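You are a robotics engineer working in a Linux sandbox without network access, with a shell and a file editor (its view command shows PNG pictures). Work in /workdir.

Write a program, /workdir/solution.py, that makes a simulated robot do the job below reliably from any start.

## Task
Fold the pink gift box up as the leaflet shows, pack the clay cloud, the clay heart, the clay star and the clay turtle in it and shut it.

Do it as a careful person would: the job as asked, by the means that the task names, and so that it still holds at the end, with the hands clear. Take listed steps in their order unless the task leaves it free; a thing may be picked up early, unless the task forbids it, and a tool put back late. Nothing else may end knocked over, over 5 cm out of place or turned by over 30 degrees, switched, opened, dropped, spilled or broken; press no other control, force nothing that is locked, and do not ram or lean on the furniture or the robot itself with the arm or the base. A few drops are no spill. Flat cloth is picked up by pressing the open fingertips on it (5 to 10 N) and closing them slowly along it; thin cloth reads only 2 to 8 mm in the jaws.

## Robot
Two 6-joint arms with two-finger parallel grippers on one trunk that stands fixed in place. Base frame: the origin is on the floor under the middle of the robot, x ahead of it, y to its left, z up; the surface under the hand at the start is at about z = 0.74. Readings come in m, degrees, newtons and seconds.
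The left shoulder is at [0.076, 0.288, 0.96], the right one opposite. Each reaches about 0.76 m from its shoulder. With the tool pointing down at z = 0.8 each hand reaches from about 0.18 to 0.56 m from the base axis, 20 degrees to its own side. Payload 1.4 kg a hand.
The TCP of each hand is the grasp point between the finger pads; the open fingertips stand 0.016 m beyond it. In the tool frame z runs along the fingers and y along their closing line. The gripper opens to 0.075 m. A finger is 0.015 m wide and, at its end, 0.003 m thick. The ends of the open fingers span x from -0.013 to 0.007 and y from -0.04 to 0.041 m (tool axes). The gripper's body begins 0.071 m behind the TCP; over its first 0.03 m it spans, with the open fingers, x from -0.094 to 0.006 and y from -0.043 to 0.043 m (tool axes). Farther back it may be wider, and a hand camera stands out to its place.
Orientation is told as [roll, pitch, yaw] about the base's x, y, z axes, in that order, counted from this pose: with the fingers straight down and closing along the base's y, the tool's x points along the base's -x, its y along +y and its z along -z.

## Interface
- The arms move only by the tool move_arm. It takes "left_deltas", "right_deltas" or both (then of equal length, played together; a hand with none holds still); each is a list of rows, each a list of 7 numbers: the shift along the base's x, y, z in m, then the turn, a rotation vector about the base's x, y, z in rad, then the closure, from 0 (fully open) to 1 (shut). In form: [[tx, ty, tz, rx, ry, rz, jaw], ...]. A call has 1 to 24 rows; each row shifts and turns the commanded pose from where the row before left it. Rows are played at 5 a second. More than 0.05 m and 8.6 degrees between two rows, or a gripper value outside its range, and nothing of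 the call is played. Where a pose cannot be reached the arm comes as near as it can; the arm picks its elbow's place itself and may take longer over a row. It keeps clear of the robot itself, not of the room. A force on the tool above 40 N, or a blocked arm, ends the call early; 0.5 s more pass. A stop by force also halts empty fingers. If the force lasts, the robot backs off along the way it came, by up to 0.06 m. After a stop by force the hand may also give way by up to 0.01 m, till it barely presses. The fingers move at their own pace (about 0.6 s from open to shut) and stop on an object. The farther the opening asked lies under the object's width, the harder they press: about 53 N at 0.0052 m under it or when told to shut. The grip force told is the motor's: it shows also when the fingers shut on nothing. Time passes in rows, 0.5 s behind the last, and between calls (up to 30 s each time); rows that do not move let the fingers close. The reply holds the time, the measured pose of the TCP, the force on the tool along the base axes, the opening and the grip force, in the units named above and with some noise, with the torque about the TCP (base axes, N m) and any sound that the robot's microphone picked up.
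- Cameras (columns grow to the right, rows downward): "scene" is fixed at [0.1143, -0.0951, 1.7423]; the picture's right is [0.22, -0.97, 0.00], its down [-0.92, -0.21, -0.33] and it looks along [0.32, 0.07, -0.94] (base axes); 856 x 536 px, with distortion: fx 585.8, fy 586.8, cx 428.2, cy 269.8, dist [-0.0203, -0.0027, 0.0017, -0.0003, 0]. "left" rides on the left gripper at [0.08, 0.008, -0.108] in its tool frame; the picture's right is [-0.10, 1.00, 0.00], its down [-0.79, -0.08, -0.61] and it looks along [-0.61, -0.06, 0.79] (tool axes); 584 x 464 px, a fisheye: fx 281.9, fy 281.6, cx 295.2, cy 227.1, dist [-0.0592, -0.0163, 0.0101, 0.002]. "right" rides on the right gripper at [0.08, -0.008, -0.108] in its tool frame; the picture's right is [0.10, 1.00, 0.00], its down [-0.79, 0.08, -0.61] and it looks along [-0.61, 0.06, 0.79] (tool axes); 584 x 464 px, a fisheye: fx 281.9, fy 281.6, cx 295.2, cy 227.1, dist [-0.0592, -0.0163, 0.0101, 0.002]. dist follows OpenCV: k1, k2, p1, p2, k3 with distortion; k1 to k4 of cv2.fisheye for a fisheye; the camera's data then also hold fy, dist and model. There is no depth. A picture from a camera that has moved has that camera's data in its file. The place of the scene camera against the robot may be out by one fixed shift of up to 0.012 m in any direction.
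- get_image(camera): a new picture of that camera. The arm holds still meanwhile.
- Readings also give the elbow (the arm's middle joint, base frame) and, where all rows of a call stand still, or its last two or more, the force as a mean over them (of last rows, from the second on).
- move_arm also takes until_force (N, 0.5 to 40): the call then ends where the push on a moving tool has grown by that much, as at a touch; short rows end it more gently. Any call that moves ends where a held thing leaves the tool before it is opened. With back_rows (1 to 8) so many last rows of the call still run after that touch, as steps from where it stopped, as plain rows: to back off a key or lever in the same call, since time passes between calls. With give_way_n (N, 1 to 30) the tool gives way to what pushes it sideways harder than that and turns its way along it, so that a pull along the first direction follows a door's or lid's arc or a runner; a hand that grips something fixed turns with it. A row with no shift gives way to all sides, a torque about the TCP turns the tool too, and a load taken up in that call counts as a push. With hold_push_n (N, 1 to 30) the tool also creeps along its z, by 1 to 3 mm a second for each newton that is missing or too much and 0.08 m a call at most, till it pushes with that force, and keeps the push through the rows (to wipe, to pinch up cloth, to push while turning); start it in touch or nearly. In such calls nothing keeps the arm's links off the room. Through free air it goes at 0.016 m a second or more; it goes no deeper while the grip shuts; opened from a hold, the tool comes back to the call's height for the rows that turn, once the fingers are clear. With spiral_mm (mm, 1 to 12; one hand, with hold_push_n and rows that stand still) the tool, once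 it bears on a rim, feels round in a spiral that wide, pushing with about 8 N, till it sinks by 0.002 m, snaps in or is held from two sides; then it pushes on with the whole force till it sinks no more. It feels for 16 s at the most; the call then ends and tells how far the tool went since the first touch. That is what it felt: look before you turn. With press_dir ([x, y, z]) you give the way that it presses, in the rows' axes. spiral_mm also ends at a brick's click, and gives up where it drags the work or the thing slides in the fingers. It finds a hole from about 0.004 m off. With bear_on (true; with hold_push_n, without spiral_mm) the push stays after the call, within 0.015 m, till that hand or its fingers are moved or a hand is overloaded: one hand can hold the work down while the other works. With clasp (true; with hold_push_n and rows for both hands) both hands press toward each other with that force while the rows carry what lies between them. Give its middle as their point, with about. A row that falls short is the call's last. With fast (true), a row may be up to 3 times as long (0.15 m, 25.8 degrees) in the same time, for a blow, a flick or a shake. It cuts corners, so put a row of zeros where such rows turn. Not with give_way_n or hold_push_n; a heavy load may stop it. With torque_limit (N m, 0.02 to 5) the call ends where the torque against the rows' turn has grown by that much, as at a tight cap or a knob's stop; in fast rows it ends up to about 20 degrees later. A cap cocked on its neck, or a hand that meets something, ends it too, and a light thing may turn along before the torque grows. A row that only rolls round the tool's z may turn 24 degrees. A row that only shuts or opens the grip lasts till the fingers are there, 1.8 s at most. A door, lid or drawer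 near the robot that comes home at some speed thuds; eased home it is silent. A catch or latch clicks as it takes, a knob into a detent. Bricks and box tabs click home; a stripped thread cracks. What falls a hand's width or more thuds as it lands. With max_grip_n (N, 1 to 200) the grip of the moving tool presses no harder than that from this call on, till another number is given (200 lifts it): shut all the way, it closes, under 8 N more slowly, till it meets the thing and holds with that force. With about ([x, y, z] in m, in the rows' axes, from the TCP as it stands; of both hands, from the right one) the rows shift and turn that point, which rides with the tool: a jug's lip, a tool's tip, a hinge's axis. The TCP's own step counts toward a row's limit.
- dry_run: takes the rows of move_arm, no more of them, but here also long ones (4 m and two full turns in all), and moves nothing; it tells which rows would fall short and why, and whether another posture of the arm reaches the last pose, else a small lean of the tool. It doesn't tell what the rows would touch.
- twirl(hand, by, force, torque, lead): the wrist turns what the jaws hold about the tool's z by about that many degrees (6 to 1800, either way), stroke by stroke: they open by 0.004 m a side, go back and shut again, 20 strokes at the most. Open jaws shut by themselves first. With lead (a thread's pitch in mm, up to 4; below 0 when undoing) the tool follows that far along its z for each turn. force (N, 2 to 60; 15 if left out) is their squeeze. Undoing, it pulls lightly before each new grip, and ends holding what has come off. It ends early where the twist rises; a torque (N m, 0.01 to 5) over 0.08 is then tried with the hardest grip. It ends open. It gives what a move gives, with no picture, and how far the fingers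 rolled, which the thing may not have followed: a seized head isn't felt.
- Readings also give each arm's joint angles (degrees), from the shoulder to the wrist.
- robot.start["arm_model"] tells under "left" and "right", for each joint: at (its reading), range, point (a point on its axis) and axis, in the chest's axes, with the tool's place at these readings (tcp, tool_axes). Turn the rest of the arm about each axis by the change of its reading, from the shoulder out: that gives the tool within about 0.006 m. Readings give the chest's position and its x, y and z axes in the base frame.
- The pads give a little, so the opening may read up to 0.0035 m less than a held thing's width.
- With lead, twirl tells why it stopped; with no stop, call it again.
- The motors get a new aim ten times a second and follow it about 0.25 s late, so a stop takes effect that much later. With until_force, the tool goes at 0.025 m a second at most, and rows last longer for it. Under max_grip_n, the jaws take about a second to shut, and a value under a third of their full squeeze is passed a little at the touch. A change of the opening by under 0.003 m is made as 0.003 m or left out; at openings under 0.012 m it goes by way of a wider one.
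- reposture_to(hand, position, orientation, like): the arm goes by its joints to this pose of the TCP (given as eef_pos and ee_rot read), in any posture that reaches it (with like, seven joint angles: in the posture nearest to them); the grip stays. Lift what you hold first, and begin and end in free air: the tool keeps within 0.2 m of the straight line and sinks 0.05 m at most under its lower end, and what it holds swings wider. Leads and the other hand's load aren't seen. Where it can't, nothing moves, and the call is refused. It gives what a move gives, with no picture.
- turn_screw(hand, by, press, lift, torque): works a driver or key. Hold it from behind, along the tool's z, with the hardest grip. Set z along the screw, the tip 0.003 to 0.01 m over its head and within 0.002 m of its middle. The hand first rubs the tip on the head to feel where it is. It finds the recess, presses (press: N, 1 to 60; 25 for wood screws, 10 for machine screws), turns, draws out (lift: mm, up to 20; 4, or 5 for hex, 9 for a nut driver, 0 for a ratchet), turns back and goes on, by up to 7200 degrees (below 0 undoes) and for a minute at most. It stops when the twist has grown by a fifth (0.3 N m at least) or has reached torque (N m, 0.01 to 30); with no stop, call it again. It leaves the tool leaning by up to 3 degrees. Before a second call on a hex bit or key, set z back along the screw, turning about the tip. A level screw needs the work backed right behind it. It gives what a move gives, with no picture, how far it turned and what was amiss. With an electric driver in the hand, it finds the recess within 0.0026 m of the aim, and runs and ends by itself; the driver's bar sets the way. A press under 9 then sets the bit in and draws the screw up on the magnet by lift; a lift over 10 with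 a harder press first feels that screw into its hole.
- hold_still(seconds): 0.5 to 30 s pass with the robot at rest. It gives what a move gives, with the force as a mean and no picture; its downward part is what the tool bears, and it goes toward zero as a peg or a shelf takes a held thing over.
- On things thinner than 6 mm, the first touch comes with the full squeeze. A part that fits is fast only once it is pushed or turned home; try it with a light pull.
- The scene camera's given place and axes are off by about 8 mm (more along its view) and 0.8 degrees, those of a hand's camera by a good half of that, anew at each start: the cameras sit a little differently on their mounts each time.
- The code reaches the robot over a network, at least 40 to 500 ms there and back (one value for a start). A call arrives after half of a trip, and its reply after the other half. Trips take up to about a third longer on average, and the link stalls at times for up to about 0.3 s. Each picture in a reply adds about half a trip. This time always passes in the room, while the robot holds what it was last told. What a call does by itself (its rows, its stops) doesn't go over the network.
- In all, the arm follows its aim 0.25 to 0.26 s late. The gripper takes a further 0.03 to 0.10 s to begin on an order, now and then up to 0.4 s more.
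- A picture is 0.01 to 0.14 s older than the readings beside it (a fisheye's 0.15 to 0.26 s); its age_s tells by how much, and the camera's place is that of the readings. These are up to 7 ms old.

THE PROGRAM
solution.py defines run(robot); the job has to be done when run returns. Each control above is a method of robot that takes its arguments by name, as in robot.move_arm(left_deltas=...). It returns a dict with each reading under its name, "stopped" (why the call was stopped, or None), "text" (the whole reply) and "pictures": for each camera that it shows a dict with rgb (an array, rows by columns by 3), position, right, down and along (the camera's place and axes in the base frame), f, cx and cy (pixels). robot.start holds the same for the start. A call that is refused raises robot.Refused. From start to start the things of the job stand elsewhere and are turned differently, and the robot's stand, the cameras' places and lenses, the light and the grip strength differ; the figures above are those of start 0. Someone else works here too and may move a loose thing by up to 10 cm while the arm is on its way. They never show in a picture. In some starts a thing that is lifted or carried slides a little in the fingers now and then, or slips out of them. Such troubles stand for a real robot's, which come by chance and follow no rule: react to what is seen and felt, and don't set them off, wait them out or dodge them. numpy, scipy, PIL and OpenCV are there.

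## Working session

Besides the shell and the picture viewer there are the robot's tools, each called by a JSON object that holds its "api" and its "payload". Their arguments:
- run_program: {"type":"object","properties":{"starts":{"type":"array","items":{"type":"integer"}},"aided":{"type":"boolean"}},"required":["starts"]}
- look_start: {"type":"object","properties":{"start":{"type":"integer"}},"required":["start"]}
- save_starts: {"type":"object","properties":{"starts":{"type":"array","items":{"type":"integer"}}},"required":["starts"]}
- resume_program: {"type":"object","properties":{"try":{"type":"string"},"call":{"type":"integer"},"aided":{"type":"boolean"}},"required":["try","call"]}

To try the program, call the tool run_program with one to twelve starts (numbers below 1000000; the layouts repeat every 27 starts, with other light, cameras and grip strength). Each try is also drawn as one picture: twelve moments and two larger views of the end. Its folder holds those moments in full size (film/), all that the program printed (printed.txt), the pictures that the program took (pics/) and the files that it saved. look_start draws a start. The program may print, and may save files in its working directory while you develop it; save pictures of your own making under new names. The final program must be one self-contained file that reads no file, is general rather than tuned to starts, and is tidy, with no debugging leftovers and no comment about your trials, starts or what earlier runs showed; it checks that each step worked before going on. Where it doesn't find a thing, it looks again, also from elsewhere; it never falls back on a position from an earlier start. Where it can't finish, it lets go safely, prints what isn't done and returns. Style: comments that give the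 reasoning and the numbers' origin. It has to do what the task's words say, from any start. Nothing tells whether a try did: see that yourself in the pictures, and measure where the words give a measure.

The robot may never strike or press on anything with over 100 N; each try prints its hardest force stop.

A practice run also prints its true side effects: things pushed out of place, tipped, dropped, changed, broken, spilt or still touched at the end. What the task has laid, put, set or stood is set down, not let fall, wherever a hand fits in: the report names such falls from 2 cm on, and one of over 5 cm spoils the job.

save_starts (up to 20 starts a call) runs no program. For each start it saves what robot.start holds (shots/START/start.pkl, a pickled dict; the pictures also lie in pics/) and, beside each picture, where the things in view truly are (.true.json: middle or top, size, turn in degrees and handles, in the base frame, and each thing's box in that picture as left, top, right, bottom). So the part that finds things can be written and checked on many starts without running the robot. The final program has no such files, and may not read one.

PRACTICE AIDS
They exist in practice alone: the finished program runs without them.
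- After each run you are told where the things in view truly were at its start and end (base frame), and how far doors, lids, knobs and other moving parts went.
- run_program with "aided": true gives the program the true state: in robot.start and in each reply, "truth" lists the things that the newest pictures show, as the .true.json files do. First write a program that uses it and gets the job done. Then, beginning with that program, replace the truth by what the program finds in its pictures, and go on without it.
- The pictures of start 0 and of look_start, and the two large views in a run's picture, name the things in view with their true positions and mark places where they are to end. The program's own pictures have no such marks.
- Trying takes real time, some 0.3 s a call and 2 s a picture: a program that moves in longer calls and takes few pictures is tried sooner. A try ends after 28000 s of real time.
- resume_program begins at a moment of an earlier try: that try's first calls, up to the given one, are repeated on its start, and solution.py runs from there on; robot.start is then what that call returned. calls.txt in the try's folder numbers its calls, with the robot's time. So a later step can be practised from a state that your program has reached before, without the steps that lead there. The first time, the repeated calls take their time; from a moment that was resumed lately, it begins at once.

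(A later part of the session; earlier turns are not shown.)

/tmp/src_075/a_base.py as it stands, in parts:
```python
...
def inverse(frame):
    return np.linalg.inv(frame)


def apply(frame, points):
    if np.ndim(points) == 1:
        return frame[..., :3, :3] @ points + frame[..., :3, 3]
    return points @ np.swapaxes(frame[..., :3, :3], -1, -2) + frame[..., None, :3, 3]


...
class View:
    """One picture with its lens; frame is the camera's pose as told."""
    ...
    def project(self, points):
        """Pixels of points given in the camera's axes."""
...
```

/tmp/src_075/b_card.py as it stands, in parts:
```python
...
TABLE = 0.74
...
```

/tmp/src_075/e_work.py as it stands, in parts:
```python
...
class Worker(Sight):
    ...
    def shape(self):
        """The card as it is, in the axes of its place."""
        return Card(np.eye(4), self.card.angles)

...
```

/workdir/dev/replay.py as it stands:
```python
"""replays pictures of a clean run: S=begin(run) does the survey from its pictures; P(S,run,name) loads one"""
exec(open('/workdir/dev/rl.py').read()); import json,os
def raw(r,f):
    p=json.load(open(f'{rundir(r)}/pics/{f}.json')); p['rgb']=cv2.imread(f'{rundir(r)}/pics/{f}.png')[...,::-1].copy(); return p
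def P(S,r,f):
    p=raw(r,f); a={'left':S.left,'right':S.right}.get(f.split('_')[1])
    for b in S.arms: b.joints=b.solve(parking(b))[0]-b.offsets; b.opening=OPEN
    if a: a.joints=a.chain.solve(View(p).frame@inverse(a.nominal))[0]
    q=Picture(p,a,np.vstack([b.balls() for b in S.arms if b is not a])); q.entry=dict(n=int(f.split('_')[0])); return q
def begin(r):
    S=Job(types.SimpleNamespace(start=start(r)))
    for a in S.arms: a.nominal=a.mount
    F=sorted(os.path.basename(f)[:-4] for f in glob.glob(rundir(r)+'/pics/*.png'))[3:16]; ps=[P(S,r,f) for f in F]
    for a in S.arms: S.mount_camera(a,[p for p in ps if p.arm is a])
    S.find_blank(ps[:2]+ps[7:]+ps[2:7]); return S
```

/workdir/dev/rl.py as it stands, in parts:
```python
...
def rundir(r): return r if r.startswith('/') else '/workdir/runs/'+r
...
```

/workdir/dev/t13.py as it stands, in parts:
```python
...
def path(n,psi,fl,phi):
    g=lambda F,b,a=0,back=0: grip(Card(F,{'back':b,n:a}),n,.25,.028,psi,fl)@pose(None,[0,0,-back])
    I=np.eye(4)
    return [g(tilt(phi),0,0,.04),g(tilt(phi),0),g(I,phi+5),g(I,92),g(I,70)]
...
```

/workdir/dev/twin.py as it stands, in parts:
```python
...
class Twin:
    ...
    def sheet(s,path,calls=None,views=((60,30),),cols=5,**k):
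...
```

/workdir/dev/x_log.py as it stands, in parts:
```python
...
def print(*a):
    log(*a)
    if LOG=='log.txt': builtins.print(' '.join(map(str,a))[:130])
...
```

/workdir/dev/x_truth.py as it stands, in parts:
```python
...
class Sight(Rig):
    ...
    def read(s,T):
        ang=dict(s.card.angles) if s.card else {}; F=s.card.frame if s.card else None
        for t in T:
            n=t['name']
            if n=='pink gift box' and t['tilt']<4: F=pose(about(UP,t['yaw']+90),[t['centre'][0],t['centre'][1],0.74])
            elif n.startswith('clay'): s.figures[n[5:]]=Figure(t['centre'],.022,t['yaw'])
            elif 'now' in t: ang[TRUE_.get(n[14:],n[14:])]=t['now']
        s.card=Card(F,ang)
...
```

View /workdir/pics/a.jpg

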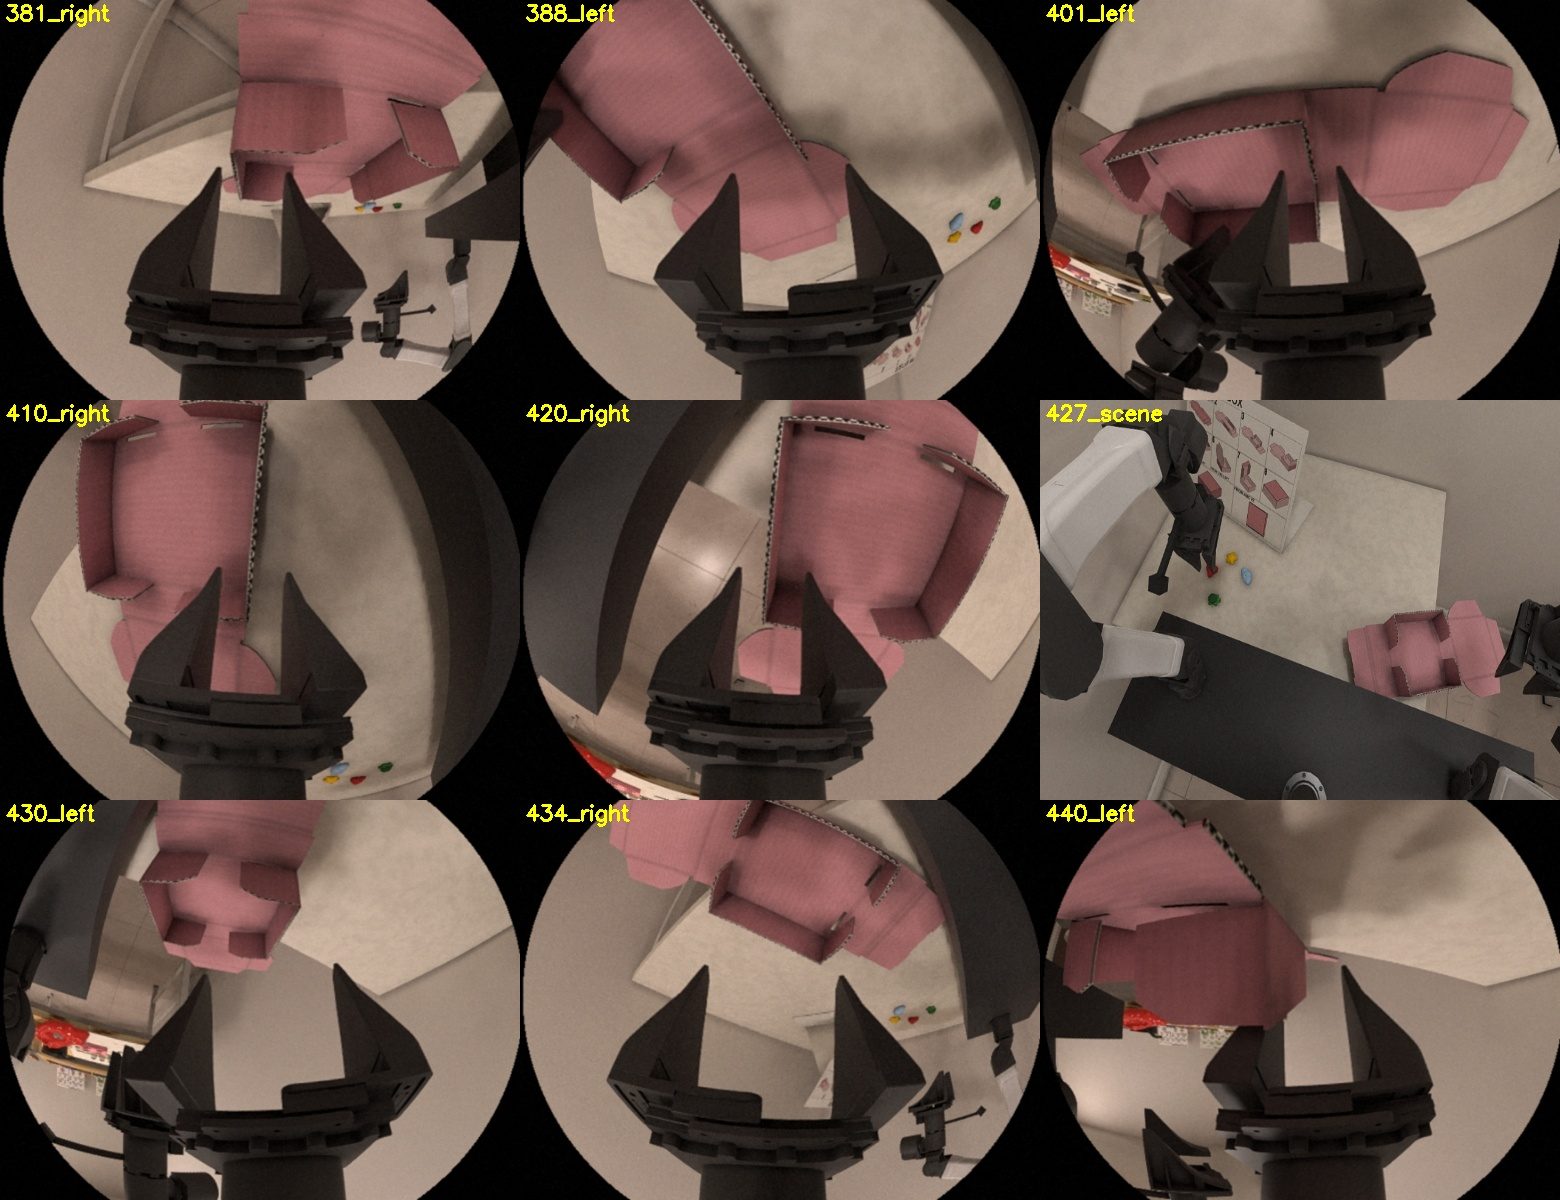

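```bash
cd /workdir && cat src/g_job.py; ls shots | tr '\n' ' '
```

```text
# ---------------------------------------------------------------------------
# The figures, and the job as a whole
# ---------------------------------------------------------------------------
YAWS = np.arange(0, 360, 15)
LOAD = [(0, 0, 0.004, 0.015)]  # a figure between the fingers, as a ball
LEANS = (0, 7, 14)  # a dome tends to squirt out of jaws that lean, so a lean costs much
FIGURE_GRIP = 12
STRADDLE = 0.066  # an opening that clears the widest figure, the cloud of 0.052 m


def grasps(places, yaws, lean):
    """Poses that have the middle of the pads at a figure's flanks, and the fingers' lowest corner on the table."""
    sin, cos = sincos(yaws)
    behind = np.interp(lean, [0, 54], [0.011, -0.002]) * np.column_stack([cos, sin, 0 * sin])
    return upright((places - behind) * [1, 1, 0] + TABLE * UP, yaws, lean) @ shift([-0.006, 0, 0])


def remoteness(places):
    """How far places are from the middle of the ground that the card sweeps as it is turned round."""
    return norm(places[..., :2] - [0.44, -0.1])


def raised(tool, height):
    """A hand that leans far is near the end of its reach, so it also draws back as it rises."""
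    level = tool[..., :3, 2] * [1, 1, 0]
    return shift(height * (UP - level * np.interp(norm(level), [0.45, 0.7], [0, 0.7])[..., None])) @ tool


def over(tool):
    """The camera is to see the figure from above, also when the hand leans."""
    return raised(tool, np.interp(tool[2, 2], [-1, -0.6], [0.05, 0.095]))


class Packer(Folder):
    def __init__(self, robot):
        super().__init__(robot)
        self.left_end = self.right_end = None  # between these the table is known to bear a figure
        self.aside = None  # at this remoteness a figure is out of the card's way
        self.left_lying = set()  # figures for which there is no better place
        self.packer = None  # the arm for which the open box has been placed
        self.set_down = set(FIGURES)  # all but those that have slipped out of a hand since

    def best_pose(self, arm, name, tools, opening, costs):
        """Of these poses at the table, the best one, and its score."""
        margins = np.min([self.margin(arm, raised(tools, height)) for height in (0.01, 0.07)]
                         + [(arm.spare(tools) + 2) / 15], 0)
        hand, figures, best = hand_balls(opening), self.figure_balls(name), (-np.inf, None)
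        other = self.other(arm)
        parked = other.balls(other.solve(parking(other))[0])
        for index in np.argsort(np.where(margins > 0, costs - margins, np.inf))[:200]:
            if margins[index] <= 0 or margins[index] - costs[index] <= best[0]:
                break
            balls = arm.balls(arm.solve(tools[index])[0], hand)
            margin = min(margins[index], apart(balls, figures) / 0.008 + 0.5 + 4 * self.fickle,
                         apart(balls, parked) / 0.04 - 1.5,
                         (self.from_room(balls[:, :3]) - balls[:, 3]).min() / 0.02,
                         self.card.clearance(balls[balls[:, 2] - balls[:, 3] > TABLE + 0.012]) / 0.009)
            if margin > 0 and margin - costs[index] > best[0]:
                best = margin - costs[index], tools[index]
        return best

    def plan_rake(self, name, arm, out, angle, pull):
        """A pose with the fingertips on the figure's far flank; out is the heading from the arm's foot to it."""
        # At the very end of reach the camera would touch the table first, unless the hand rolls.
        leans, rolls, shares, beyond = np.array(list(itertools.product(
            range(12, 66, 4), (0, -25, 25, -50, 50), (0, 0.5, 1), (0.022, 0.014, 0.008, 0.003, -0.002)))).T
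        tips, headings = self.figures[name].place - beyond[:, None] * unit(pull), out + shares * angle
        tools = upright(tips, headings + rolls, leans, headings + 180) @ shift([-0.006, 0, 0])
        costs = 40 * (0.022 - beyond) + np.abs(rolls) / 200 + leans / 150 + (1 - shares) * abs(angle) / 200
        costs[self.margin(arm, shift(pull) @ raised(tools, 0.01)) < 0] = np.inf
        return self.best_pose(arm, name, tools, 0.014, costs)[1]

    def plan_straddle(self, name, arm, out, angle, pull):
        """A pose with open fingertips just past the figure. They may graze the leaflet, so it is planned short."""
        def onward(tools, distance):
            return shift(distance * unit(tools[..., :3, 2] * [1, 1, 0])) @ tools

        leans, turns = np.array(list(itertools.product((38, 44, 50), range(-50, 51, 10)))).T
        tools = onward(upright(self.figures[name].place, out + angle + turns, leans) @ shift([-0.006, 0, 0]), 0.022)
        hands, others = [hand_balls(STRADDLE, tool) for tool in tools], self.figure_balls(name)
        free = [min(self.card.clearance(hand[hand[:, 2] > TABLE + 0.015]), apart(hand, others)) for hand in hands]
        costs = leans / 150 + np.abs(turns) / 60
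        costs[np.min([free, arm.spare(tools), self.margin(arm, shift(pull) @ raised(tools, 0.01))], 0) < 0] = np.inf
        tool = self.best_pose(arm, name, onward(tools, -0.045), STRADDLE, costs)[1]
        return None if tool is None else onward(tool, 0.045)

    def plan_drag(self, name):
        """A hand, its pose at the figure, the way to pull, and whether the fingers come down open."""
        place, others = self.figures[name].place, self.figure_balls(name)
        arm = min(self.arms, key=lambda arm: norm((place - arm.chain.foot)[:2]))
        out = np.degrees(np.arctan2(*(place - arm.chain.foot)[1::-1]))
        pulls = []
        for angle, length in itertools.product(range(-170, 181, 10), np.arange(0.04, 0.3, 0.02)):
            end = place - length * about(UP, out + angle) @ AHEAD
            path = np.column_stack([np.linspace(place, end, 12)[1:], np.full(11, Figure.radius)])
            if self.right_end < end[1] < self.left_end + 0.01 and end[0] > 0.24:
                hand = np.array([[*end + 0.08 * UP, 0.06]])
                crowded = (max(0, -self.card.clearance(path)) + max(0, -apart(path, others))
                           + 0.2 * max(0, 0.02 - apart(path[-1:], others), -self.card.clearance(hand)))
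                # An upright hand reaches 0.44 m with ease, and keeps off the stand from x = 0.3 on.
                amiss = max(0, norm((end - arm.chain.foot)[:2]) - 0.44) + 3 * max(0, 0.3 - end[0])
                pulls.append((6 * amiss + abs(angle) / 250 + length + 90 * crowded + self.fickle * self.chance.random(),
                              angle, length))
        # At the foot of leaflet or wall there is no room to come down behind a figure.
        hemmed_in = (self.from_room(place) < 0.05) != (self.chance.random() < 0.7 * self.fickle)
        for wide, (_, angle, length) in itertools.product((hemmed_in, not hemmed_in), sorted(pulls)[:40]):
            pull = -length * about(UP, out + angle) @ AHEAD
            tool = (self.plan_straddle if wide else self.plan_rake)(name, arm, out, angle, pull)
            if tool is not None:
                return arm, tool, (pull, wide)
        raise Trouble(f"no way to reach the {name}")

    def look_at(self, name, plan, opening):
        """Goes over the figure as plan(arms) tells, looks, and follows it if it is elsewhere; gives the last plan."""
        arm, tool, more = plan(self.arms)
        self.park(self.other(arm))
        for number in range(4):
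            before = self.figures[name].place
            self.travel(arm, over(tool), opening)
            self.figures[name].spread = 0.05
            if name not in self.look(arm, strict=False):
                self.missing.add(name)
                raise Trouble(f"the {name} is not where it was seen")
            if number and norm(self.figures[name].place - before) < 0.012:
                return arm, shift(self.figures[name].place - before) @ tool, more
            arm, tool, more = plan([arm])
            if norm(gap(over(tool), arm.tool) * [1, 1, 1, 0.03, 0.03, 0.03]) < 0.03:
                return arm, tool, more
        raise Trouble(f"the {name} does not stay where it was seen")

    def drag(self, name):
        """Draws a figure nearer. Fingertips a little apart keep it between them; a rolled hand rakes with them shut."""
        arm, tool, (pull, wide) = self.look_at(name, lambda arms: self.plan_drag(name), 0.045)
        before, tines = self.figures[name].place.copy(), 0.014 * (abs(tool[2, 1]) < 0.1)
        self.move({arm: Aim(raised(tool, 0.028), opening=STRADDLE if wide else tines)}, rest=1)
        self.settle(arm, 0.002)
        self.loosely(arm, [Aim(shift(0.015 * UP) @ tool), Aim(tool, -2.5 * UP)], step=0.006, rest=2)
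        if wide:
            # Closing on its far half, the fingers squeeze the figure out toward the robot, or hold it.
            arm.wanted_opening = tines
            self.loosely(arm, arm.aim, rest=6, max_grip_n=FIGURE_GRIP)
        pulling = 1.5 * unit(pull) - 2.5 * UP
        self.loosely(arm, [Aim(tool, pulling), Aim(shift(pull) @ tool, pulling)], step=0.008)
        if arm.opening > 0.02:
            self.jaws(arm, STRADDLE)
        self.figures[name].place[:2] += pull[:2]
        self.figures[name].spread = 0.05
        end = shift(pull) @ tool
        self.loosely(arm, Aim(shift(0.03 * UP) @ end))
        if arm.spare(over(end)) > 0:
            self.loosely(arm, Aim(over(end), opening=0.045))
        self.believe(self.card, 0.005)
        self.look(arm, strict=False)
        if (self.figures[name].place - before) @ unit(pull) < 0.2 * norm(pull):
            raise Trouble(f"the {name} has not come along")

    def plan_grasp(self, name, arm, lean):
        figure = self.figures[name]
        turns = np.abs((YAWS - np.degrees(np.arctan2(*-arm.tool[1::-1, 0])) + 180) % 360 - 180) / 900
        costs = [figure.awkwardness(yaw) for yaw in YAWS] + turns + self.fickle * self.chance.random(len(YAWS))
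        return self.best_pose(arm, name, grasps(figure.place, YAWS, lean), 0.07, costs)

    def plan_carry(self, name, spots, costs, arms):
        """A hand, a grasp, and where it sets the figure down; it leans alike both times, so the figure lands flat."""
        places, yaws, plans = np.repeat(spots, len(YAWS[::2]), 0), np.tile(YAWS[::2], len(spots)), []
        for arm, lean in itertools.product(arms, LEANS):
            first, grasp = self.plan_grasp(name, arm, lean)
            if grasp is not None:
                second, down = self.best_pose(arm, name, grasps(places, yaws, lean), 0.048,
                                              np.repeat(costs, len(YAWS[::2])))
                if down is not None:
                    plans.append((first + second - lean / 14, arm, grasp, down))
        if not plans:
            raise Trouble(f"no way to carry the {name}")
        return max(plans, key=lambda plan: plan[0])[1:]

    def carry(self, name, targets):
        """Takes a figure to the best of the spots that targets() gives with their costs."""
        def within_reach():
            return max(self.plan_grasp(name, arm, lean)[0] - lean / 14 for arm in self.arms for lean in LEANS) > -0.5

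        for left in range(6, -1, -1):
            try:
                if within_reach() or not left:
                    arm, grasp, down = self.look_at(name, lambda arms: self.plan_carry(name, *targets(), arms), 0.07)
                    break
            except Trouble:
                # A near look may show that it is just too far out after all.
                if within_reach() or not left:
                    raise
            self.drag(name)
        self.move({arm: Aim(raised(grasp, 0.022))}, rest=1)
        self.settle(arm, 0.002)
        self.touch_down(arm, grasp)
        self.taken.add(name)
        self.set_down.discard(name)
        try:
            self.jaws(arm, 0, max_grip_n=FIGURE_GRIP)
            self.wait(0.7)
            self.check_figure(arm, name)
            self.move({arm: Aim(raised(grasp, 0.03))})
            self.check_figure(arm, name)
            inside = self.in_box(down[:3, 3])
            self.travel(arm, raised(down, 0.07 if inside else 0.03), load=LOAD)
            self.check_figure(arm, name)
            self.settle(arm, 0.003)
            self.touch_down(arm, shift(CARD * inside * UP) @ down)
            self.jaws(arm, min(OPEN, arm.opening + 0.014))
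            self.set_down.add(name)
        finally:
            self.taken.discard(name)
            self.figures[name].place[:2], self.figures[name].spread = apply(arm.tool, TIP)[:2], 0.05
        self.move({arm: [Aim(raised(down, 0.025)), Aim(over(down))]})
        self.look(arm, strict=False)

    def touch_down(self, arm, tool):
        """The figures are domes, and are held only at their very foot; so the fingertips stay pressed on the table."""
        self.loosely(arm, [Aim(raised(tool, 0.008)), Aim(tool), Aim(tool, -4 * UP)], step=0.004, rest=1)

    @staticmethod
    def check_figure(arm, name):
        if not 0.012 < arm.opening < 0.06:
            raise Trouble(f"the {name} is not in the {arm.name} hand")

    def way_room(self, places):
        """By how much figures here would be out of the card's way; a blank that lies askew is also turned straight."""
        x, y, heading = flat_place(self.card.frame)
        swept = np.vstack([self.card.at(place_at(x, y, turn)).rims() for turn in np.linspace(heading, 0, 10)])
        return np.minimum(remoteness(places) - self.aside, cdist(places[:, :2], swept[:, :2]).min(1) - Figure.radius)

    def put_aside(self, name):
        """The card needs the whole middle of the table. A hand takes the figure as far from that as it can."""
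        def targets():
            spots = np.array(list(itertools.product(np.arange(0.24, 0.55, 0.025), np.arange(
                self.left_end, self.right_end, -0.025), [TABLE + FIGURE_HEIGHT / 2])))
            others = cdist(spots, self.figure_balls(name)[:, :3]).min(1, initial=1)
            card = np.array([self.card.clearance(np.array([[*spot, 0]])) for spot in spots])
            # Short of that, any place will do from which the left hand can take it on; also the box's floor.
            on_floor = (np.abs(apply(inverse(self.card.frame), spots)[:, :2]) < 0.05).all(1)
            there = self.way_room(spots) > 0.02
            onward = (spots[:, 1] > self.figures[name].place[1] + 0.03) & (spots[:, 0] < 0.5)
            free = (others > 0.062) & ((card > 0.04) | on_floor) & (self.from_room(spots) > 0.055) & (there | onward)
            if not free.any():
                self.left_lying.add(name)
                raise Trouble(f"no free place for the {name}")
            far = 4 * np.maximum(0, norm((spots - self.left.chain.foot)[:, :2]) - 0.42)
            costs = np.where(there, 3 * (remoteness(spots).max() - remoteness(spots)), 0.75 + far) + 0.7 * spots[:, 0]
            return spots[free], costs[free]

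        targets()
        self.carry(name, targets)

    def pack(self, name):
        shape = self.shape()
        corners = np.array([(x, y, FIGURE_HEIGHT / 2) for x in (-0.028, 0.03) for y in (-0.031, 0.031)])
        arm = self.arms[int(self.figures[name].place[1] < 0)]
        if name not in self.packed() and (arm is not self.packer or self.fickle):
            tips = np.array([[0, -0.03, 0.01], [0, 0.03, 0.01], [0, 0, 0.09]])
            ways = [Way(arm, upright(tips, yaw, lean), [shape] * 3, 0.045, ["floor"])
                    for yaw in range(0, 360, 30) for lean in (0, 12)]
            # The lid leans back far, and a hand has to get at the figures beside it.
            self.bring(self.choose(ways, slides=self.any_slides(), berth=0.08))
            self.packer = arm
        self.let_go()

        def targets():
            around = np.array(list(itertools.product((-0.007, 0, 0.007), (-0.007, 0, 0.007), [0])))
            spots = apply(self.card.frame, np.vstack(corners[:, None] + around))
            others = cdist(spots, self.figure_balls(name)[:, :3]).min(1, initial=1)
            # The corners far from the hand are filled first, and well out, so that room is left for the rest.
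            costs = 2 * (spots - self.card.frame[:3, 3]) @ unit(self.figures[name].place - self.card.frame[:3, 3]) \
                - 12 * norm((spots - self.card.frame[:3, 3])[:, :2]) + 40 * np.maximum(0, 0.055 - others)
            return spots[others > 0.04], costs[others > 0.04]

        self.carry(name, targets)


SETBACKS = Trouble, ValueError, LookupError  # a fit or a plan that has nothing to go on raises one of the latter two


class Job(Packer):
    def __init__(self, robot):
        super().__init__(robot)
        self.tries, self.failures = collections.Counter(), collections.Counter()  # by the name of the step

    def views(self, arm):
        """Poses from which a hand sees the table from several sides, and then whatever stands at its back."""
        s = arm.side
        return [upright([0.4, 0.12 * s, 0.93], 0, 20), upright([0.38, 0.13 * s, 0.85], -65 * s, 20),
                upright([0.4, 0.08 * s, 0.86], 0, 35, 90 * s), upright([0.4, 0.05 * s, 0.86], -20 * s, 0),
                upright([0.42, 0.08 * s, 0.98], 12 * s, 52), upright([0.42, 0.3 * s, 0.98], -8 * s, 52)]

    def survey(self):
        """Finds blank, figures and leaflet. The blank's known cut also shows how the arms' readings err."""
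        self.park(*self.arms)
        pictures = [self.picture(None)]
        for arm in self.arms:
            for tool in self.views(arm):
                self.travel(arm, tool, OPEN)
                pictures.append(self.picture(arm))
            self.park(arm)
            self.mount_camera(arm, [picture for picture in pictures if picture.arm is arm])
        self.find_blank(pictures[:2] + pictures[7:] + pictures[2:7])
        for picture in pictures:
            self.spot_figures(picture)
        self.bounds(self.find_leaflet(pictures))

    def search(self):
        """Looks for missing figures from other places each time, since card, leaflet or arm may have hidden them."""
        for arm in self.arms:
            self.park(self.other(arm))
            for x, y in itertools.product((0.31, 0.44), (0.04, 0.24)):
                tip = np.array([x, arm.side * y, 0.95]) + self.chance.uniform(-0.04, 0.04, 3)
                with contextlib.suppress(Trouble):
                    if self.missing:
                        self.travel(arm, upright(tip, self.chance.uniform(-60, 60), self.chance.uniform(0, 25)), OPEN)
                        self.look(arm, strict=False)

    def bounds(self, printed):
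        """Room and table go at least as far to the left as the things on it, and the leaflet's print."""
        figures, rims = self.figure_balls()[:, 1], self.card.rims()[:, 1]
        left = max(*figures + 0.06, *printed[:, 1], *rims + 0.03)
        # A figure is kept 0.06 m off that end, or half as far where the table is narrow.
        self.left_end = min(0.41, left - np.interp(left, [0.22, 0.3], [0.03, 0.06]))
        self.room[1] = max(self.room[1], left)
        self.right_end = min(*figures - 0.005, *rims - 0.025)
        # The card reaches 0.33 m from its floor's middle; a narrow table has no place so far from it.
        self.aside = min(0.38, left + 0.03)
        if self.leaflet is not None and self.leaflet[0][0, 1] < -0.7:
            self.room[0] = min(-0.45, self.right_end - 0.04)  # the leaflet has its back to a wall

    def withdraw(self):
        """Takes the load off both hands, lowers the card or a figure to what is under it, and lets everything go."""
        holder, self.holder = self.holder, None
        for arm in sorted(self.arms, key=lambda arm: bool(holder) and arm is holder.arm):
            with contextlib.suppress(Trouble):
                self.move({arm: Aim(arm.tool, opening=arm.wanted_opening)})
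                if holder and arm is holder.arm:
                    self.move({arm: Aim(self.card.frames[holder.wall] @ holder.grip)})
                elif arm.wanted_opening == 0 and arm.opening > 0.016:
                    self.move({arm: Aim(shift((TABLE - apply(arm.tool, TIP)[2]) * UP) @ arm.tool)}, until_force=8)
            with contextlib.suppress(Trouble):
                if arm.wanted_opening < arm.opening - 0.001 or apply(arm.tool, TIP)[2] < TABLE + 0.07 \
                        or self.card and self.card.clearance(arm.balls()) < 0.012:
                    self.open_and_leave(arm)
                arm.rebase()

    def in_turn(self, step, way):
        """The figures in their order along y; one that is far out or hard to get may need the others gone first."""
        def rank(name):
            place = self.figures[name].place
            far = min(norm((place - arm.chain.foot)[:2]) for arm in self.arms) > 0.6
            return self.failures[step.format(name)] // 2, far, way * place[1]

        return sorted(self.figures, key=rank)

    def next_step(self):
        """What the card and the figures call for next, in the leaflet's order: its name, the deed, and its creases."""
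        if self.card is None:
            return "finding the things", self.survey, []
        angles = self.card.angles
        if self.missing:
            return "finding the " + " and the ".join(sorted(self.missing)), self.search, []
        if max(angles.values()) < 10:
            for name in self.in_turn("putting the {} aside", -1):
                if self.way_room(self.figures[name].place[None]) < 0 and name not in self.left_lying:
                    return f"putting the {name} aside", lambda: self.put_aside(name), []
        if not self.locked:
            low, high = sorted(SIDES, key=angles.get)
            if angles[high] < 45 and angles[low] < SCOOPED:
                return "raising the first side", self.first_side, SIDES
            for name in (high, low):
                # A side that leans out lifts its ears into the rim's way; but after some tries it has to do.
                fussy = self.tries[f"raising the {name}"] < 4 and (
                    angles["front"] < 20 or self.failures["rolling the front over"] > 2)
                if angles[name] < (79 if fussy else 68):
                    return f"raising the {name}", lambda: self.side(name), SIDES
        flat_back = angles["back"] < 20 and max(angles[name] for name in WINGS) < 45
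        ears = [name for name in FOLDS if name.endswith("ear") and angles[name] < (83 if "back" in name else 66)]
        if ears and flat_back:
            return f"folding {len(ears)} ears", lambda: self.ears(ears), [*ears, *SIDES]
        if not self.locked:
            if angles["front"] < 20:
                return "raising the front", self.raise_front, ["front"]
            return "rolling the front over", self.front, ["front", "rim", "inner"]
        if not self.taken:
            if flat_back:
                return "raising the back", self.back, ["back", *BACK_EARS]
            for name in WINGS:
                if angles[name] < (86 if angles["flap"] < 45 else 75):
                    return f"bending the {name}", lambda: self.wing(name), [name, "back", "lid"]
            if angles["flap"] < 60:
                return "bending the flap", self.flap, ["flap", "back", "lid"]
            for name in self.in_turn("packing the {}", 1):
                if not self.in_box(self.figures[name].place) or name not in self.set_down:
                    return f"packing the {name}", lambda: self.pack(name), []
            self.taken = set(FIGURES)
        if angles["back"] + angles["lid"] < INSIDE - 3:
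            return "shutting the lid", self.shut, ["back", "lid", "flap"]
        if angles["back"] + angles["lid"] < 177:
            return "pressing the lid home", self.press_lid, ["back", "lid"]
        return None

    def work(self):
        """Does the job; gives the step that could not be done, if any."""
        tries, failures = self.tries, self.failures
        while step := self.next_step():
            name, deed, creases = step
            if tries[name] >= 10 or failures[name] >= 7:
                return name
            self.fickle = 0.12 * min(failures[name], 4)
            tries[name] += 1
            try:
                deed()
            except Again:
                continue
            except SETBACKS as trouble:
                failures[name] += 1
                print(f"Trouble in {name}: {trouble}")
                self.withdraw()
                if self.card:
                    self.believe(self.card, 0.02, creases, 30)
                    with contextlib.suppress(*SETBACKS):
                        self.look_round()
        return None


def run(robot):
    job = Job(robot)
    try:
        undone = job.work()
    finally:
        job.withdraw()
        with contextlib.suppress(Trouble):
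            job.park(*job.arms)
    print(f"Not done: {undone}, and what follows it." if undone else "The box is folded, packed and shut.")
0 1 10 11 12 13 14 15 16 17 18 19 2 20 21 22 23 24 25 26 3 4 5 6 7 8 9 
```

```bash
cd /workdir && cat dev/rl.py; ls runs | grep -E '^0(6[5-9]|7)' | tr '\n' ' '
```

```text
# helpers for real-run logs
import pickle,sys,time,types,glob
for f in sorted(glob.glob('/workdir/src/[a-g]_*.py')): exec(compile(open(f).read(),f,'exec'))
np.set_printoptions(suppress=True,linewidth=200,precision=2)
class Loader(pickle.Unpickler):
    def persistent_load(s,n): return globals()[n]
def load(p): return Loader(open(p,'rb')).load()
def rundir(r): return r if r.startswith('/') else '/workdir/runs/'+r
def logs(r):
    L=load(rundir(r)+'/log.pkl'); F=sorted(glob.glob(rundir(r)+'/pics/*.png'),key=lambda p:int(p.split('/')[-1].split('_')[0]))
    for e,f in zip(L['looks'][::-1],F[::-1]): e['file']=f
    return L
def start(r): return pickle.load(open('/workdir/shots/%d/start.pkl'%(int(r.split('start' if 'start' in r else 'tw')[1])%27),'rb'))
def job(r,n=None):
    ns=sorted(int(p.split('job')[-1][:-4]) for p in glob.glob(rundir(r)+'/job*.pkl')); n=max(k for k in ns if n is None or k<=n)
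    return load(rundir(r)+'/job%d.pkl'%n)
def pic(S,r,e):
    for a in S.arms: a.joints,a.goal,a.offsets,mount,a.opening,a.wanted_opening=e['arms'][a.name]
    p=dict(e['pic'])
    if 'rgb' not in p: p['rgb']=cv2.imread(e['file'])[...,::-1].copy()
    P=Picture(p,{'left':S.left,'right':S.right}.get(e['cam']),np.vstack([a.balls() for a in S.arms if a.name!=e['cam']])); P.entry=e; return P
def draw(S,p,state=None,tag=''):
    state=S.state if state is None else state
    im=p.rgb[...,::-1].copy(); e=Edges(S.card_of(state),S.camera(p,state)[0],p)
    if len(e.panels):
        m=e.find(np.full(len(e.panels),2.5))
        for c,f,x in zip(e.centres,e.free,m): cv2.circle(im,tuple((c*16).astype(int)),18,((0,200,0) if f else (255,128,0)) if abs(x)<2.5 else (0,0,255),-1,cv2.LINE_AA,4)
    im=cv2.resize(im,(584,464)); cv2.putText(im,'%d %s'%(p.entry['n'],tag),(4,18),0,.6,(0,255,255),2); return im
def sheet(ims,path='/workdir/pics/a.jpg',cols=3,scale=1):
    ims=ims+[0*ims[0]]*(-len(ims)%cols); im=np.vstack([np.hstack(ims[i:i+cols]) for i in range(0,len(ims),cols)]); cv2.imwrite(path,cv2.resize(im,None,fx=scale,fy=scale,interpolation=cv2.INTER_AREA))
def show(r,ns,scale=.8,cols=3):
    L=logs(r); ims=[]
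    for e in L['looks']:
        if e['n'] in ns:
            S=job(r,max(e['n'],60)) if not r.startswith('/') else Job(types.SimpleNamespace(start=start(r))); p=pic(S,r,e)
            for a in S.arms: a.mount=e['arms'][a.name][3]
            ims.append(draw(S,p,e.get('post',S.state)))
    sheet(ims,scale=scale,cols=cols)
def moves(r,a,b,hand):
    for m in logs(r)['moves']:
        if a<=m['n']<=b:
            R=m['r']; T,F,pt,op,off=m['aim'][hand]; q=np.radians(R[hand+'_joint angles'] if hand+'_joint angles' in R else R[hand+'_joints'])[Chain.REAL]
            ch=Chain(start(r)['arm_model'][hand],np.array(start(r)['chest position'])); tool=pose(Rotation.from_euler('xyz',R[hand+'_ee_rot'],degrees=True).as_matrix()@TOOL_DOWN,R[hand+'_eef_pos']); tool=ch.forward(ch.solve(tool)[0]+off)[0]
            print(m['n'],'/'.join(m['by'][-2:]),'tip',((apply(tool,TIP)-[0,0,TABLE])*1e3).round(),'off',((apply(tool,TIP)-apply(T,TIP))*1e3).round(),'z',tool[:3,2],'q',np.degrees(q).round(),'F',F.round(),R[hand+'_contact_force'],'op %.1f'%(R[hand+'_opening']*1e3),'g',R[hand+'_gripper_force'])
def fingers(r,a,b,hand,truth=True):
    """both fingertips in the box's true axes (mm)"""
    L=logs(r); ch=Chain(start(r)['arm_model'][hand],np.array(start(r)['chest position']))
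    for m in L['moves']:
        if a<=m['n']<=b:
            R=m['r']; T,F,pt,op,off=m['aim'][hand]; tool=pose(Rotation.from_euler('xyz',R[hand+'_ee_rot'],degrees=True).as_matrix()@TOOL_DOWN,R[hand+'_eef_pos']); tool=ch.forward(ch.solve(tool)[0]+off)[0]
            e=([e for e in L['looks'] if 'place' in e['truth']][:1]+[e for e in L['looks'] if e['n']<=m['n'] and 'place' in e['truth']])[-1]; B=inverse(place_at(*e['truth']['place']) if truth else m['card'][0]); o=R[hand+'_opening']
            f=lambda t,o: sorted([tuple((apply(B@t,TIP+[0,s*o/2,0])*1e3).round().astype(int).tolist()) for s in (1,-1)])
            print(m['n'],m['by'][-1],*f(tool,o),'aim',*f(T,op),'F',(B[:3,:3]@F).round(1),(-B[:3,:3]@R[hand+'_contact_force']).round(1),'op %.1f'%(o*1e3),'g',R[hand+'_gripper_force'])
065_start10 065_start12 065_start14 065_start15 065_start17 065_start18 065_start21 065_start24 065_start25 065_start6 065_start7 065_start8 066_start27 066_start28 066_start29 066_start31 066_start33 066_start34 066_start37 066_start41 066_start42 066_start48 066_start51 066_start52 067_start57 067_start58 067_start59 067_start63 067_start65 067_start67 067_start70 067_start73 067_start74 067_start76 067_start77 067_start80 068_start81 068_start82 068_start83 068_start84 068_start87 068_start88 068_start89 068_start91 068_start93 068_start95 068_start96 068_start98 069_start102 069_start105 069_start106 069_start111 069_start123 069_start84 069_start85 069_start86 069_start90 069_start96 069_start98 069_start99 070_start100 070_start101 070_start102 070_start106 070_start111 070_start84 070_start85 070_start92 070_start94 070_start96 070_start97 070_start98 071_start96 072_start103 072_start104 072_start107 072_start108 072_start109 072_start110 072_start113 072_start114 072_start115 072_start116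 072_start118 072_start120 073_start12 073_start17 073_start2 073_start21 074_start12 074_start17 074_start2 074_start21 075_start112 075_start117 075_start119 075_start121 075_start122 075_start124 075_start125 075_start126 075_start127 075_start128 075_start129 075_start130 
```

```bash
cd /workdir && cat > dev/v9.py <<'E'
"""top-down views of the table from the survey's scene picture, one for each layout"""
exec(open('/workdir/dev/replay.py').read())
runs={}
for d in sorted(glob.glob('/workdir/runs/06[5-9]_*')+glob.glob('/workdir/runs/07[025]_*')):
    runs[int(d.split('start')[1])%27]=os.path.basename(d)
print(sorted(runs.items()))
xs=np.arange(1.0,0.0,-0.005); ys=np.arange(0.75,-0.75,-0.005)
G=np.stack([*np.meshgrid(xs,ys,indexing='ij'),np.full((len(xs),len(ys)),TABLE)],-1)
ims=[]
for k,r in sorted(runs.items()):
    f=[os.path.basename(f)[:-4] for f in sorted(glob.glob(rundir(r)+'/pics/*scene.png'))][1]
    v=View(raw(r,f)); px=v.project(apply(inverse(v.frame),G.reshape(-1,3))).reshape(*G.shape[:2],2)
    im=cv2.remap(v.rgb[...,::-1].copy(),px.astype('float32'),None,cv2.INTER_LINEAR)
    for y in (-.4,-.2,0,.2,.4): cv2.line(im,(int((.75-y)/.005),190),(int((.75-y)/.005),200),(0,255,255))
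    for x in (.2,.4,.6,.8): cv2.line(im,(290,int((1-x)/.005)),(300,int((1-x)/.005)),(0,255,255))
    cv2.putText(im,str(k),(4,18),0,.6,(0,255,255),2); ims.append(im)
sheet(ims,cols=5)
E
python3 dev/v9.py
```

```text
[(0, '072_start108'), (1, '072_start109'), (2, '072_start110'), (3, '070_start84'), (4, '075_start112'), (5, '072_start113'), (6, '072_start114'), (7, '072_start115'), (8, '072_start116'), (9, '075_start117'), (10, '072_start118'), (11, '075_start119'), (12, '072_start120'), (13, '075_start121'), (14, '075_start122'), (15, '070_start96'), (16, '075_start124'), (17, '075_start125'), (18, '075_start126'), (19, '075_start127'), (20, '075_start128'), (21, '075_start129'), (22, '075_start130'), (23, '072_start104'), (24, '069_start105'), (25, '070_start106'), (26, '072_start107')]
```

View /workdir/pics/a.jpg

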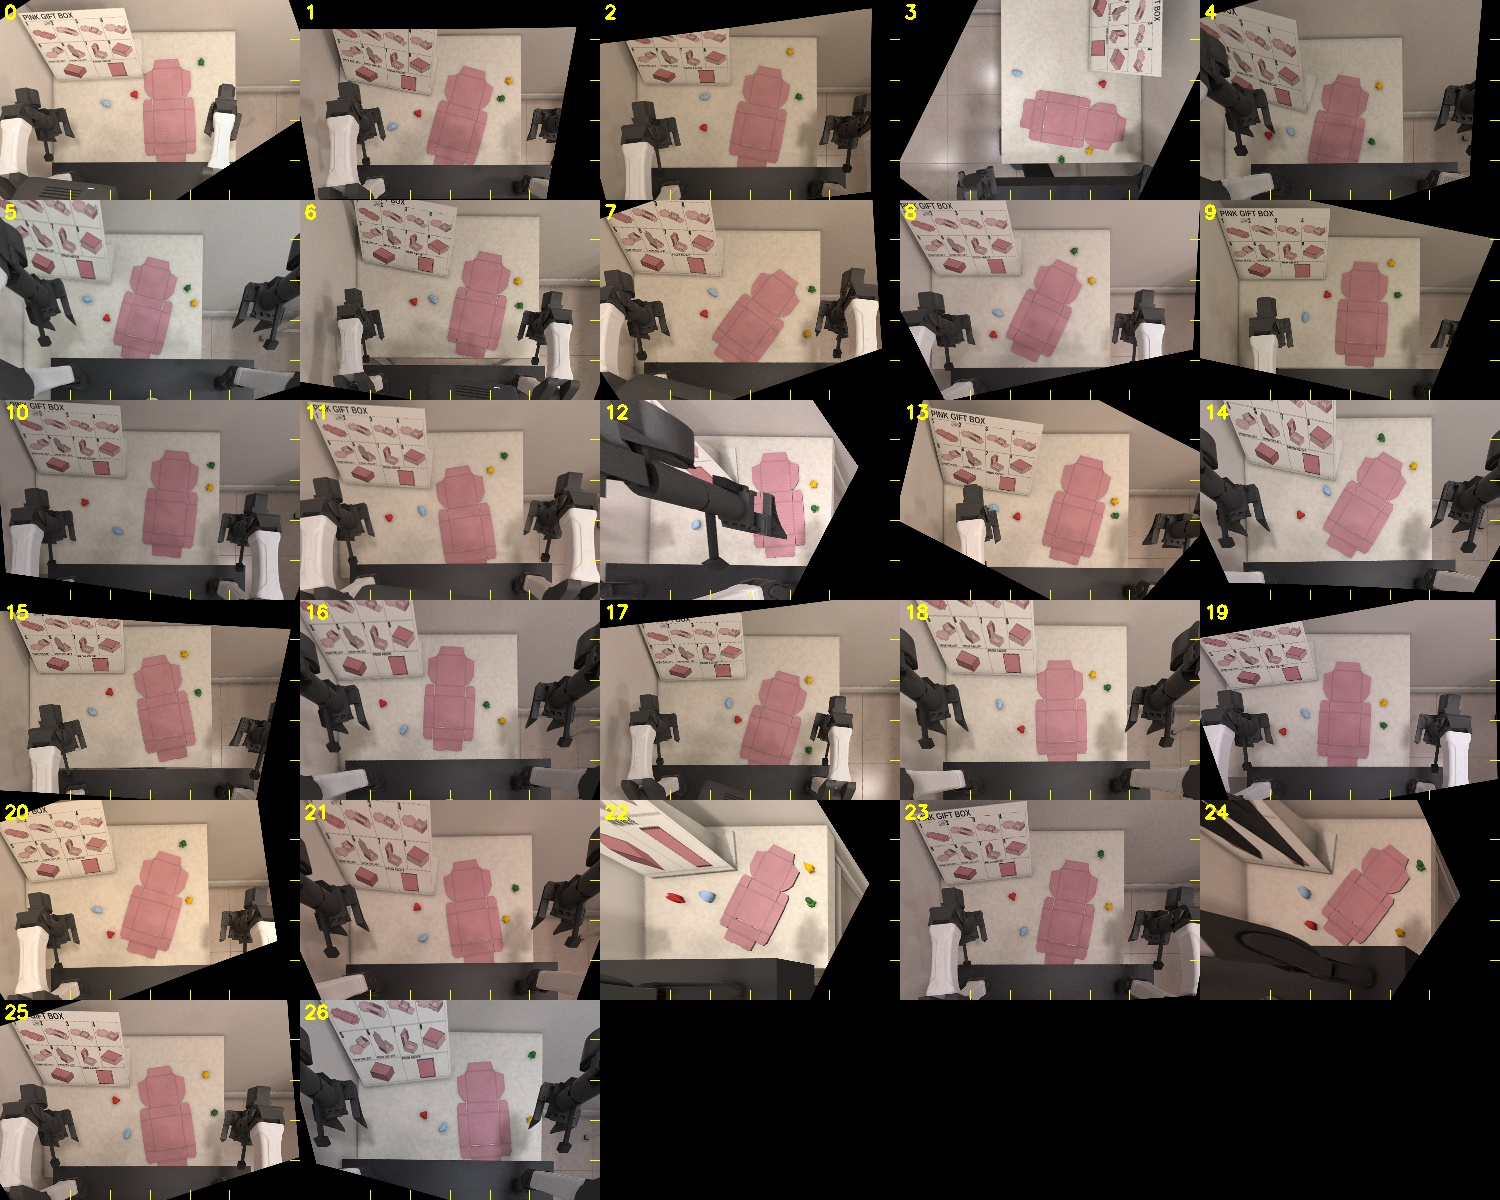

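```bash
cd /workdir && sed -n '/^class View/,$p' src/a_base.py; cat src/b_card.py
```

```text
class View:
    """One picture with its lens; frame is the camera's pose as told."""

    def __init__(self, picture):
        self.rgb = picture["rgb"]
        axes = np.array([picture["right"], picture["down"], picture["along"]], float).T
        self.frame = pose(Rotation.from_matrix(axes).as_matrix(), picture["position"])
        self.focal = np.array([picture["f"], picture.get("fy", picture["f"])])
        self.centre = np.array([picture["cx"], picture["cy"]])
        self.fisheye = picture.get("model") == "fisheye"
        self.dist = np.append(picture.get("dist", []), np.zeros(5))[:5]

    def project(self, points):
        """Pixels of points given in the camera's axes."""
        k = self.dist
        xy, z = points[..., :2], points[..., 2]
        if self.fisheye:
            r = np.maximum(np.hypot(xy[..., 0], xy[..., 1]), 1e-9)
            t = np.minimum(np.arctan2(r, z), 1.5)
            s = t * t
            flat = xy * (t * (1 + s * (k[0] + s * (k[1] + s * (k[2] + s * k[3])))) / r)[..., None]
        else:
            a, b = np.moveaxis(np.clip(xy / np.maximum(z, 1e-3)[..., None], -1.8, 1.8), -1, 0)
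            s = a * a + b * b
            radial = 1 + s * (k[0] + s * (k[1] + s * k[4]))
            flat = np.stack([a * radial + 2 * k[2] * a * b + k[3] * (s + 2 * a * a),
                             b * radial + k[2] * (s + 2 * b * b) + 2 * k[3] * a * b], -1)
        return flat * self.focal + self.centre

    def rays(self, pixels):
        """Unit rays, in the camera's axes, through these pixels."""
        flat = ((np.asarray(pixels, float) - self.centre) / self.focal).reshape(-1, 1, 2)
        if self.fisheye:
            flat = cv2.fisheye.undistortPoints(flat, np.eye(3), self.dist[:4])
        else:
            flat = cv2.undistortPoints(flat, np.eye(3), self.dist)
        return unit(np.column_stack([flat[:, 0], np.ones(len(flat))]))


# ---------------------------------------------------------------------------
# The card. Its own axes: origin on the table under the middle of the box's
# floor, x toward the lid, y to the left, z up. The cut is given in mm, as
# measured on rectified pictures of the flat blank.
# ---------------------------------------------------------------------------
TABLE = 0.74
CARD = 0.0028  # thickness


def mirrored(half):
    return half + [(x, -y) for x, y in half[::-1]]


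def cut():
    """Each panel: parent, the middle of its crease, the way it lies from there, outline."""
    panels = {
        "floor": (None, (0, 0), (1, 0), mirrored([(81.5, 76.5), (-81.5, 76.5)])),
        "front": ("floor", (-81.5, 0), (-1, 0), mirrored([(-81.5, 77.7), (-132.5, 77.7)])),
        "rim": ("front", (-132.5, 0), (-1, 0), mirrored([(-132.5, 73.5), (-139.5, 73.5)])),
        "inner": ("rim", (-139.5, 0), (-1, 0), mirrored(
            [(-139.5, 73.5), (-187.8, 70.5), (-187.8, 59), (-190.6, 57.5), (-190.6, 25.5), (-187.8, 24)])),
        "back": ("floor", (81.5, 0), (1, 0), mirrored([(132.5, 77.7), (81.5, 77.7)])),
        "lid": ("back", (132.5, 0), (1, 0), mirrored([(286, 73), (132.5, 73)])),
        "flap": ("lid", (286, 0), (1, 0), mirrored([(329.5, 56), (286, 67)])),
    }
    for name, s in (("left", 1), ("right", -1)):
        def side(outline):
            return [(x, s * y) for x, y in outline][::s]
        panels[name + " side"] = ("floor", (0, s * 76.5), (0, s), side(
            [(79, 76.5), (79, 127.8), (-79, 127.8), (-79, 76.5)]))
        panels[name + " front ear"] = (name + " side", (-78, s * 102.5), (-1, 0), side(
            [(-79, 79), (-79, 126), (-118, 126), (-137.5, 116), (-137.5, 79)]))
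        panels[name + " back ear"] = (name + " side", (78, s * 102.5), (1, 0), side(
            [(136.5, 80), (136.5, 116), (117, 126), (79, 126), (79, 80)]))
        panels[name + " wing"] = ("lid", (209, s * 71.8), (0, s), side(
            [(278.8, 73), (263.7, 115.2), (187, 115), (172, 109), (158, 100), (145, 88), (139, 73)]))
    return panels


class Panel:
    def __init__(self, parent, crease, outward, outline):
        self.parent = parent
        self.crease = np.array([crease[0] / 1000, crease[1] / 1000, CARD / 2])
        self.outward = np.array([*outward, 0.0])
        self.axis = np.cross(self.outward, UP)  # a positive angle folds the panel up
        # Crease axes: x outward, y along the crease, z to the box's inside.
        self.axes = pose(np.column_stack([self.outward, -self.axis, UP]), self.crease)
        self.outline = np.array(outline) / 1000  # anticlockwise
        # The convex hull as eight half planes (normal, offset); some come twice.
        hull = cv2.convexHull(self.outline.astype("float32"))[:, 0].astype(float)
        normals = unit((np.roll(hull, -1, 0) - hull)[:, ::-1] * [1, -1])
        self.bounds = np.resize(np.column_stack([normals, dot(normals, hull)]), (8, 3))
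        rim = np.vstack([np.linspace(a, b, 1 + int(norm(b - a) / 0.03), endpoint=False)
                         for a, b in zip(hull, np.roll(hull, -1, 0))])
        self.rim = np.column_stack([rim, np.zeros(len(rim))])

    def holds(self, points):
        """Which of these points of the flat blank lie on this panel."""
        x, y = points[..., 0, None], points[..., 1, None]
        (ax, ay), (bx, by) = self.outline.T, np.roll(self.outline, -1, 0).T
        crossed = ((ay > y) != (by > y)) & (x < ax + (y - ay) * (bx - ax) / (by - ay + 1e-12))
        return crossed.sum(-1) % 2 == 1


PANELS = {name: Panel(*data) for name, data in cut().items()}
NAMES = list(PANELS)
FOLDS = NAMES[1:]
BOUNDS = np.array([panel.bounds.T for panel in PANELS.values()])


def outlines():
    """Points along the cut edges and creases: panel number, place, outward normal, and whether it is a cut edge."""
    found = []
    for number, panel in enumerate(PANELS.values()):
        for a, b in zip(panel.outline, np.roll(panel.outline, -1, 0)):
            count, normal = round(norm(b - a) / 0.007), unit([b[1] - a[1], a[0] - b[0]])
            for point in np.linspace(a, b, 2 * count + 1)[1::2]:
                is_cut = not any(other.holds(point + 0.0008 * normal) for other in PANELS.values())
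                if is_cut or panel.parent and PANELS[panel.parent].holds(point + 0.0008 * normal):
                    found.append((number, [*point, 0], [*normal, 0], is_cut))
    return map(np.array, zip(*found))


EDGE_PANEL, EDGE_POINT, EDGE_NORMAL, EDGE_CUT = outlines()


def place_at(x, y, heading):
    return pose(about(UP, heading), np.stack(np.broadcast_arrays(x, y, TABLE), -1))


def flat_place(frame):
    return np.array([*frame[:2, 3], np.degrees(np.arctan2(frame[1, 0], frame[0, 0]))])


def kept(deepest):
    """The angle at which a crease rests after it was held for some seconds at this angle.

    Measured: it is elastic for 13 degrees, and springs back by half a degree more for each degree it keeps.
    """
    return max(0.0, (deepest - 13) / 1.52)


class Card:
    """The floor's pose and every crease's angle in degrees."""

    def __init__(self, frame, angles=None):
        self.frame = frame
        self.angles = dict.fromkeys(FOLDS, 0.0) | (angles or {})
        self.frames = {"floor": frame}  # for each panel, from the flat blank to where it now is
        for name in FOLDS:
            panel = PANELS[name]
            self.frames[name] = self.frames[panel.parent] @ hinge(panel.crease, panel.axis, self.angles[name])
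        self.onto = np.array(list(self.frames.values()))
        self.into = inverse(self.onto)

    def bent(self, angles):
        return Card(self.frame, self.angles | angles)

    def at(self, frame):
        return Card(frame, self.angles)

    def toward(self, other, share):
        return Card(between(self.frame, other.frame, share),
                    {name: angle + share * (other.angles[name] - angle) for name, angle in self.angles.items()})

    def axes(self, name):
        """The crease axes of a panel as they have turned with it."""
        return self.frames[name] @ PANELS[name].axes

    def rims(self):
        return np.vstack([apply(self.frames[name], panel.rim) for name, panel in PANELS.items()])

    def clearance(self, balls, ignore=()):
        """How far these balls (x, y, z, radius) are from the card."""
        heeded = [name not in ignore for name in NAMES]
        local = apply(self.into[heeded], balls[:, :3])
        beside = (local[..., :2] @ BOUNDS[heeded, :2] - BOUNDS[heeded, 2:]).max(-1, initial=0)
        over = np.maximum(np.abs(local[..., 2] - CARD / 2) - CARD / 2, 0)
        return (np.hypot(beside, over) - balls[:, 3]).min(initial=1)

    def ranges(self, eye, points, names=NAMES):
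        """For the rays from the eye to these points: at what share of the way they first meet the card."""
        start, ends = apply(self.into, eye)[:, None], apply(self.into, points)
        shares = (CARD / 2 - start[..., 2]) / (ends[..., 2] - start[..., 2] + 1e-12)
        met = start[..., :2] + shares[..., None] * (ends - start)[..., :2]
        inside = (met @ BOUNDS[:, :2] - BOUNDS[:, 2:]).max(-1) < 0.001
        return np.where(inside & (shares > 0), shares, np.inf)[[name in names for name in NAMES]].min(0)
```

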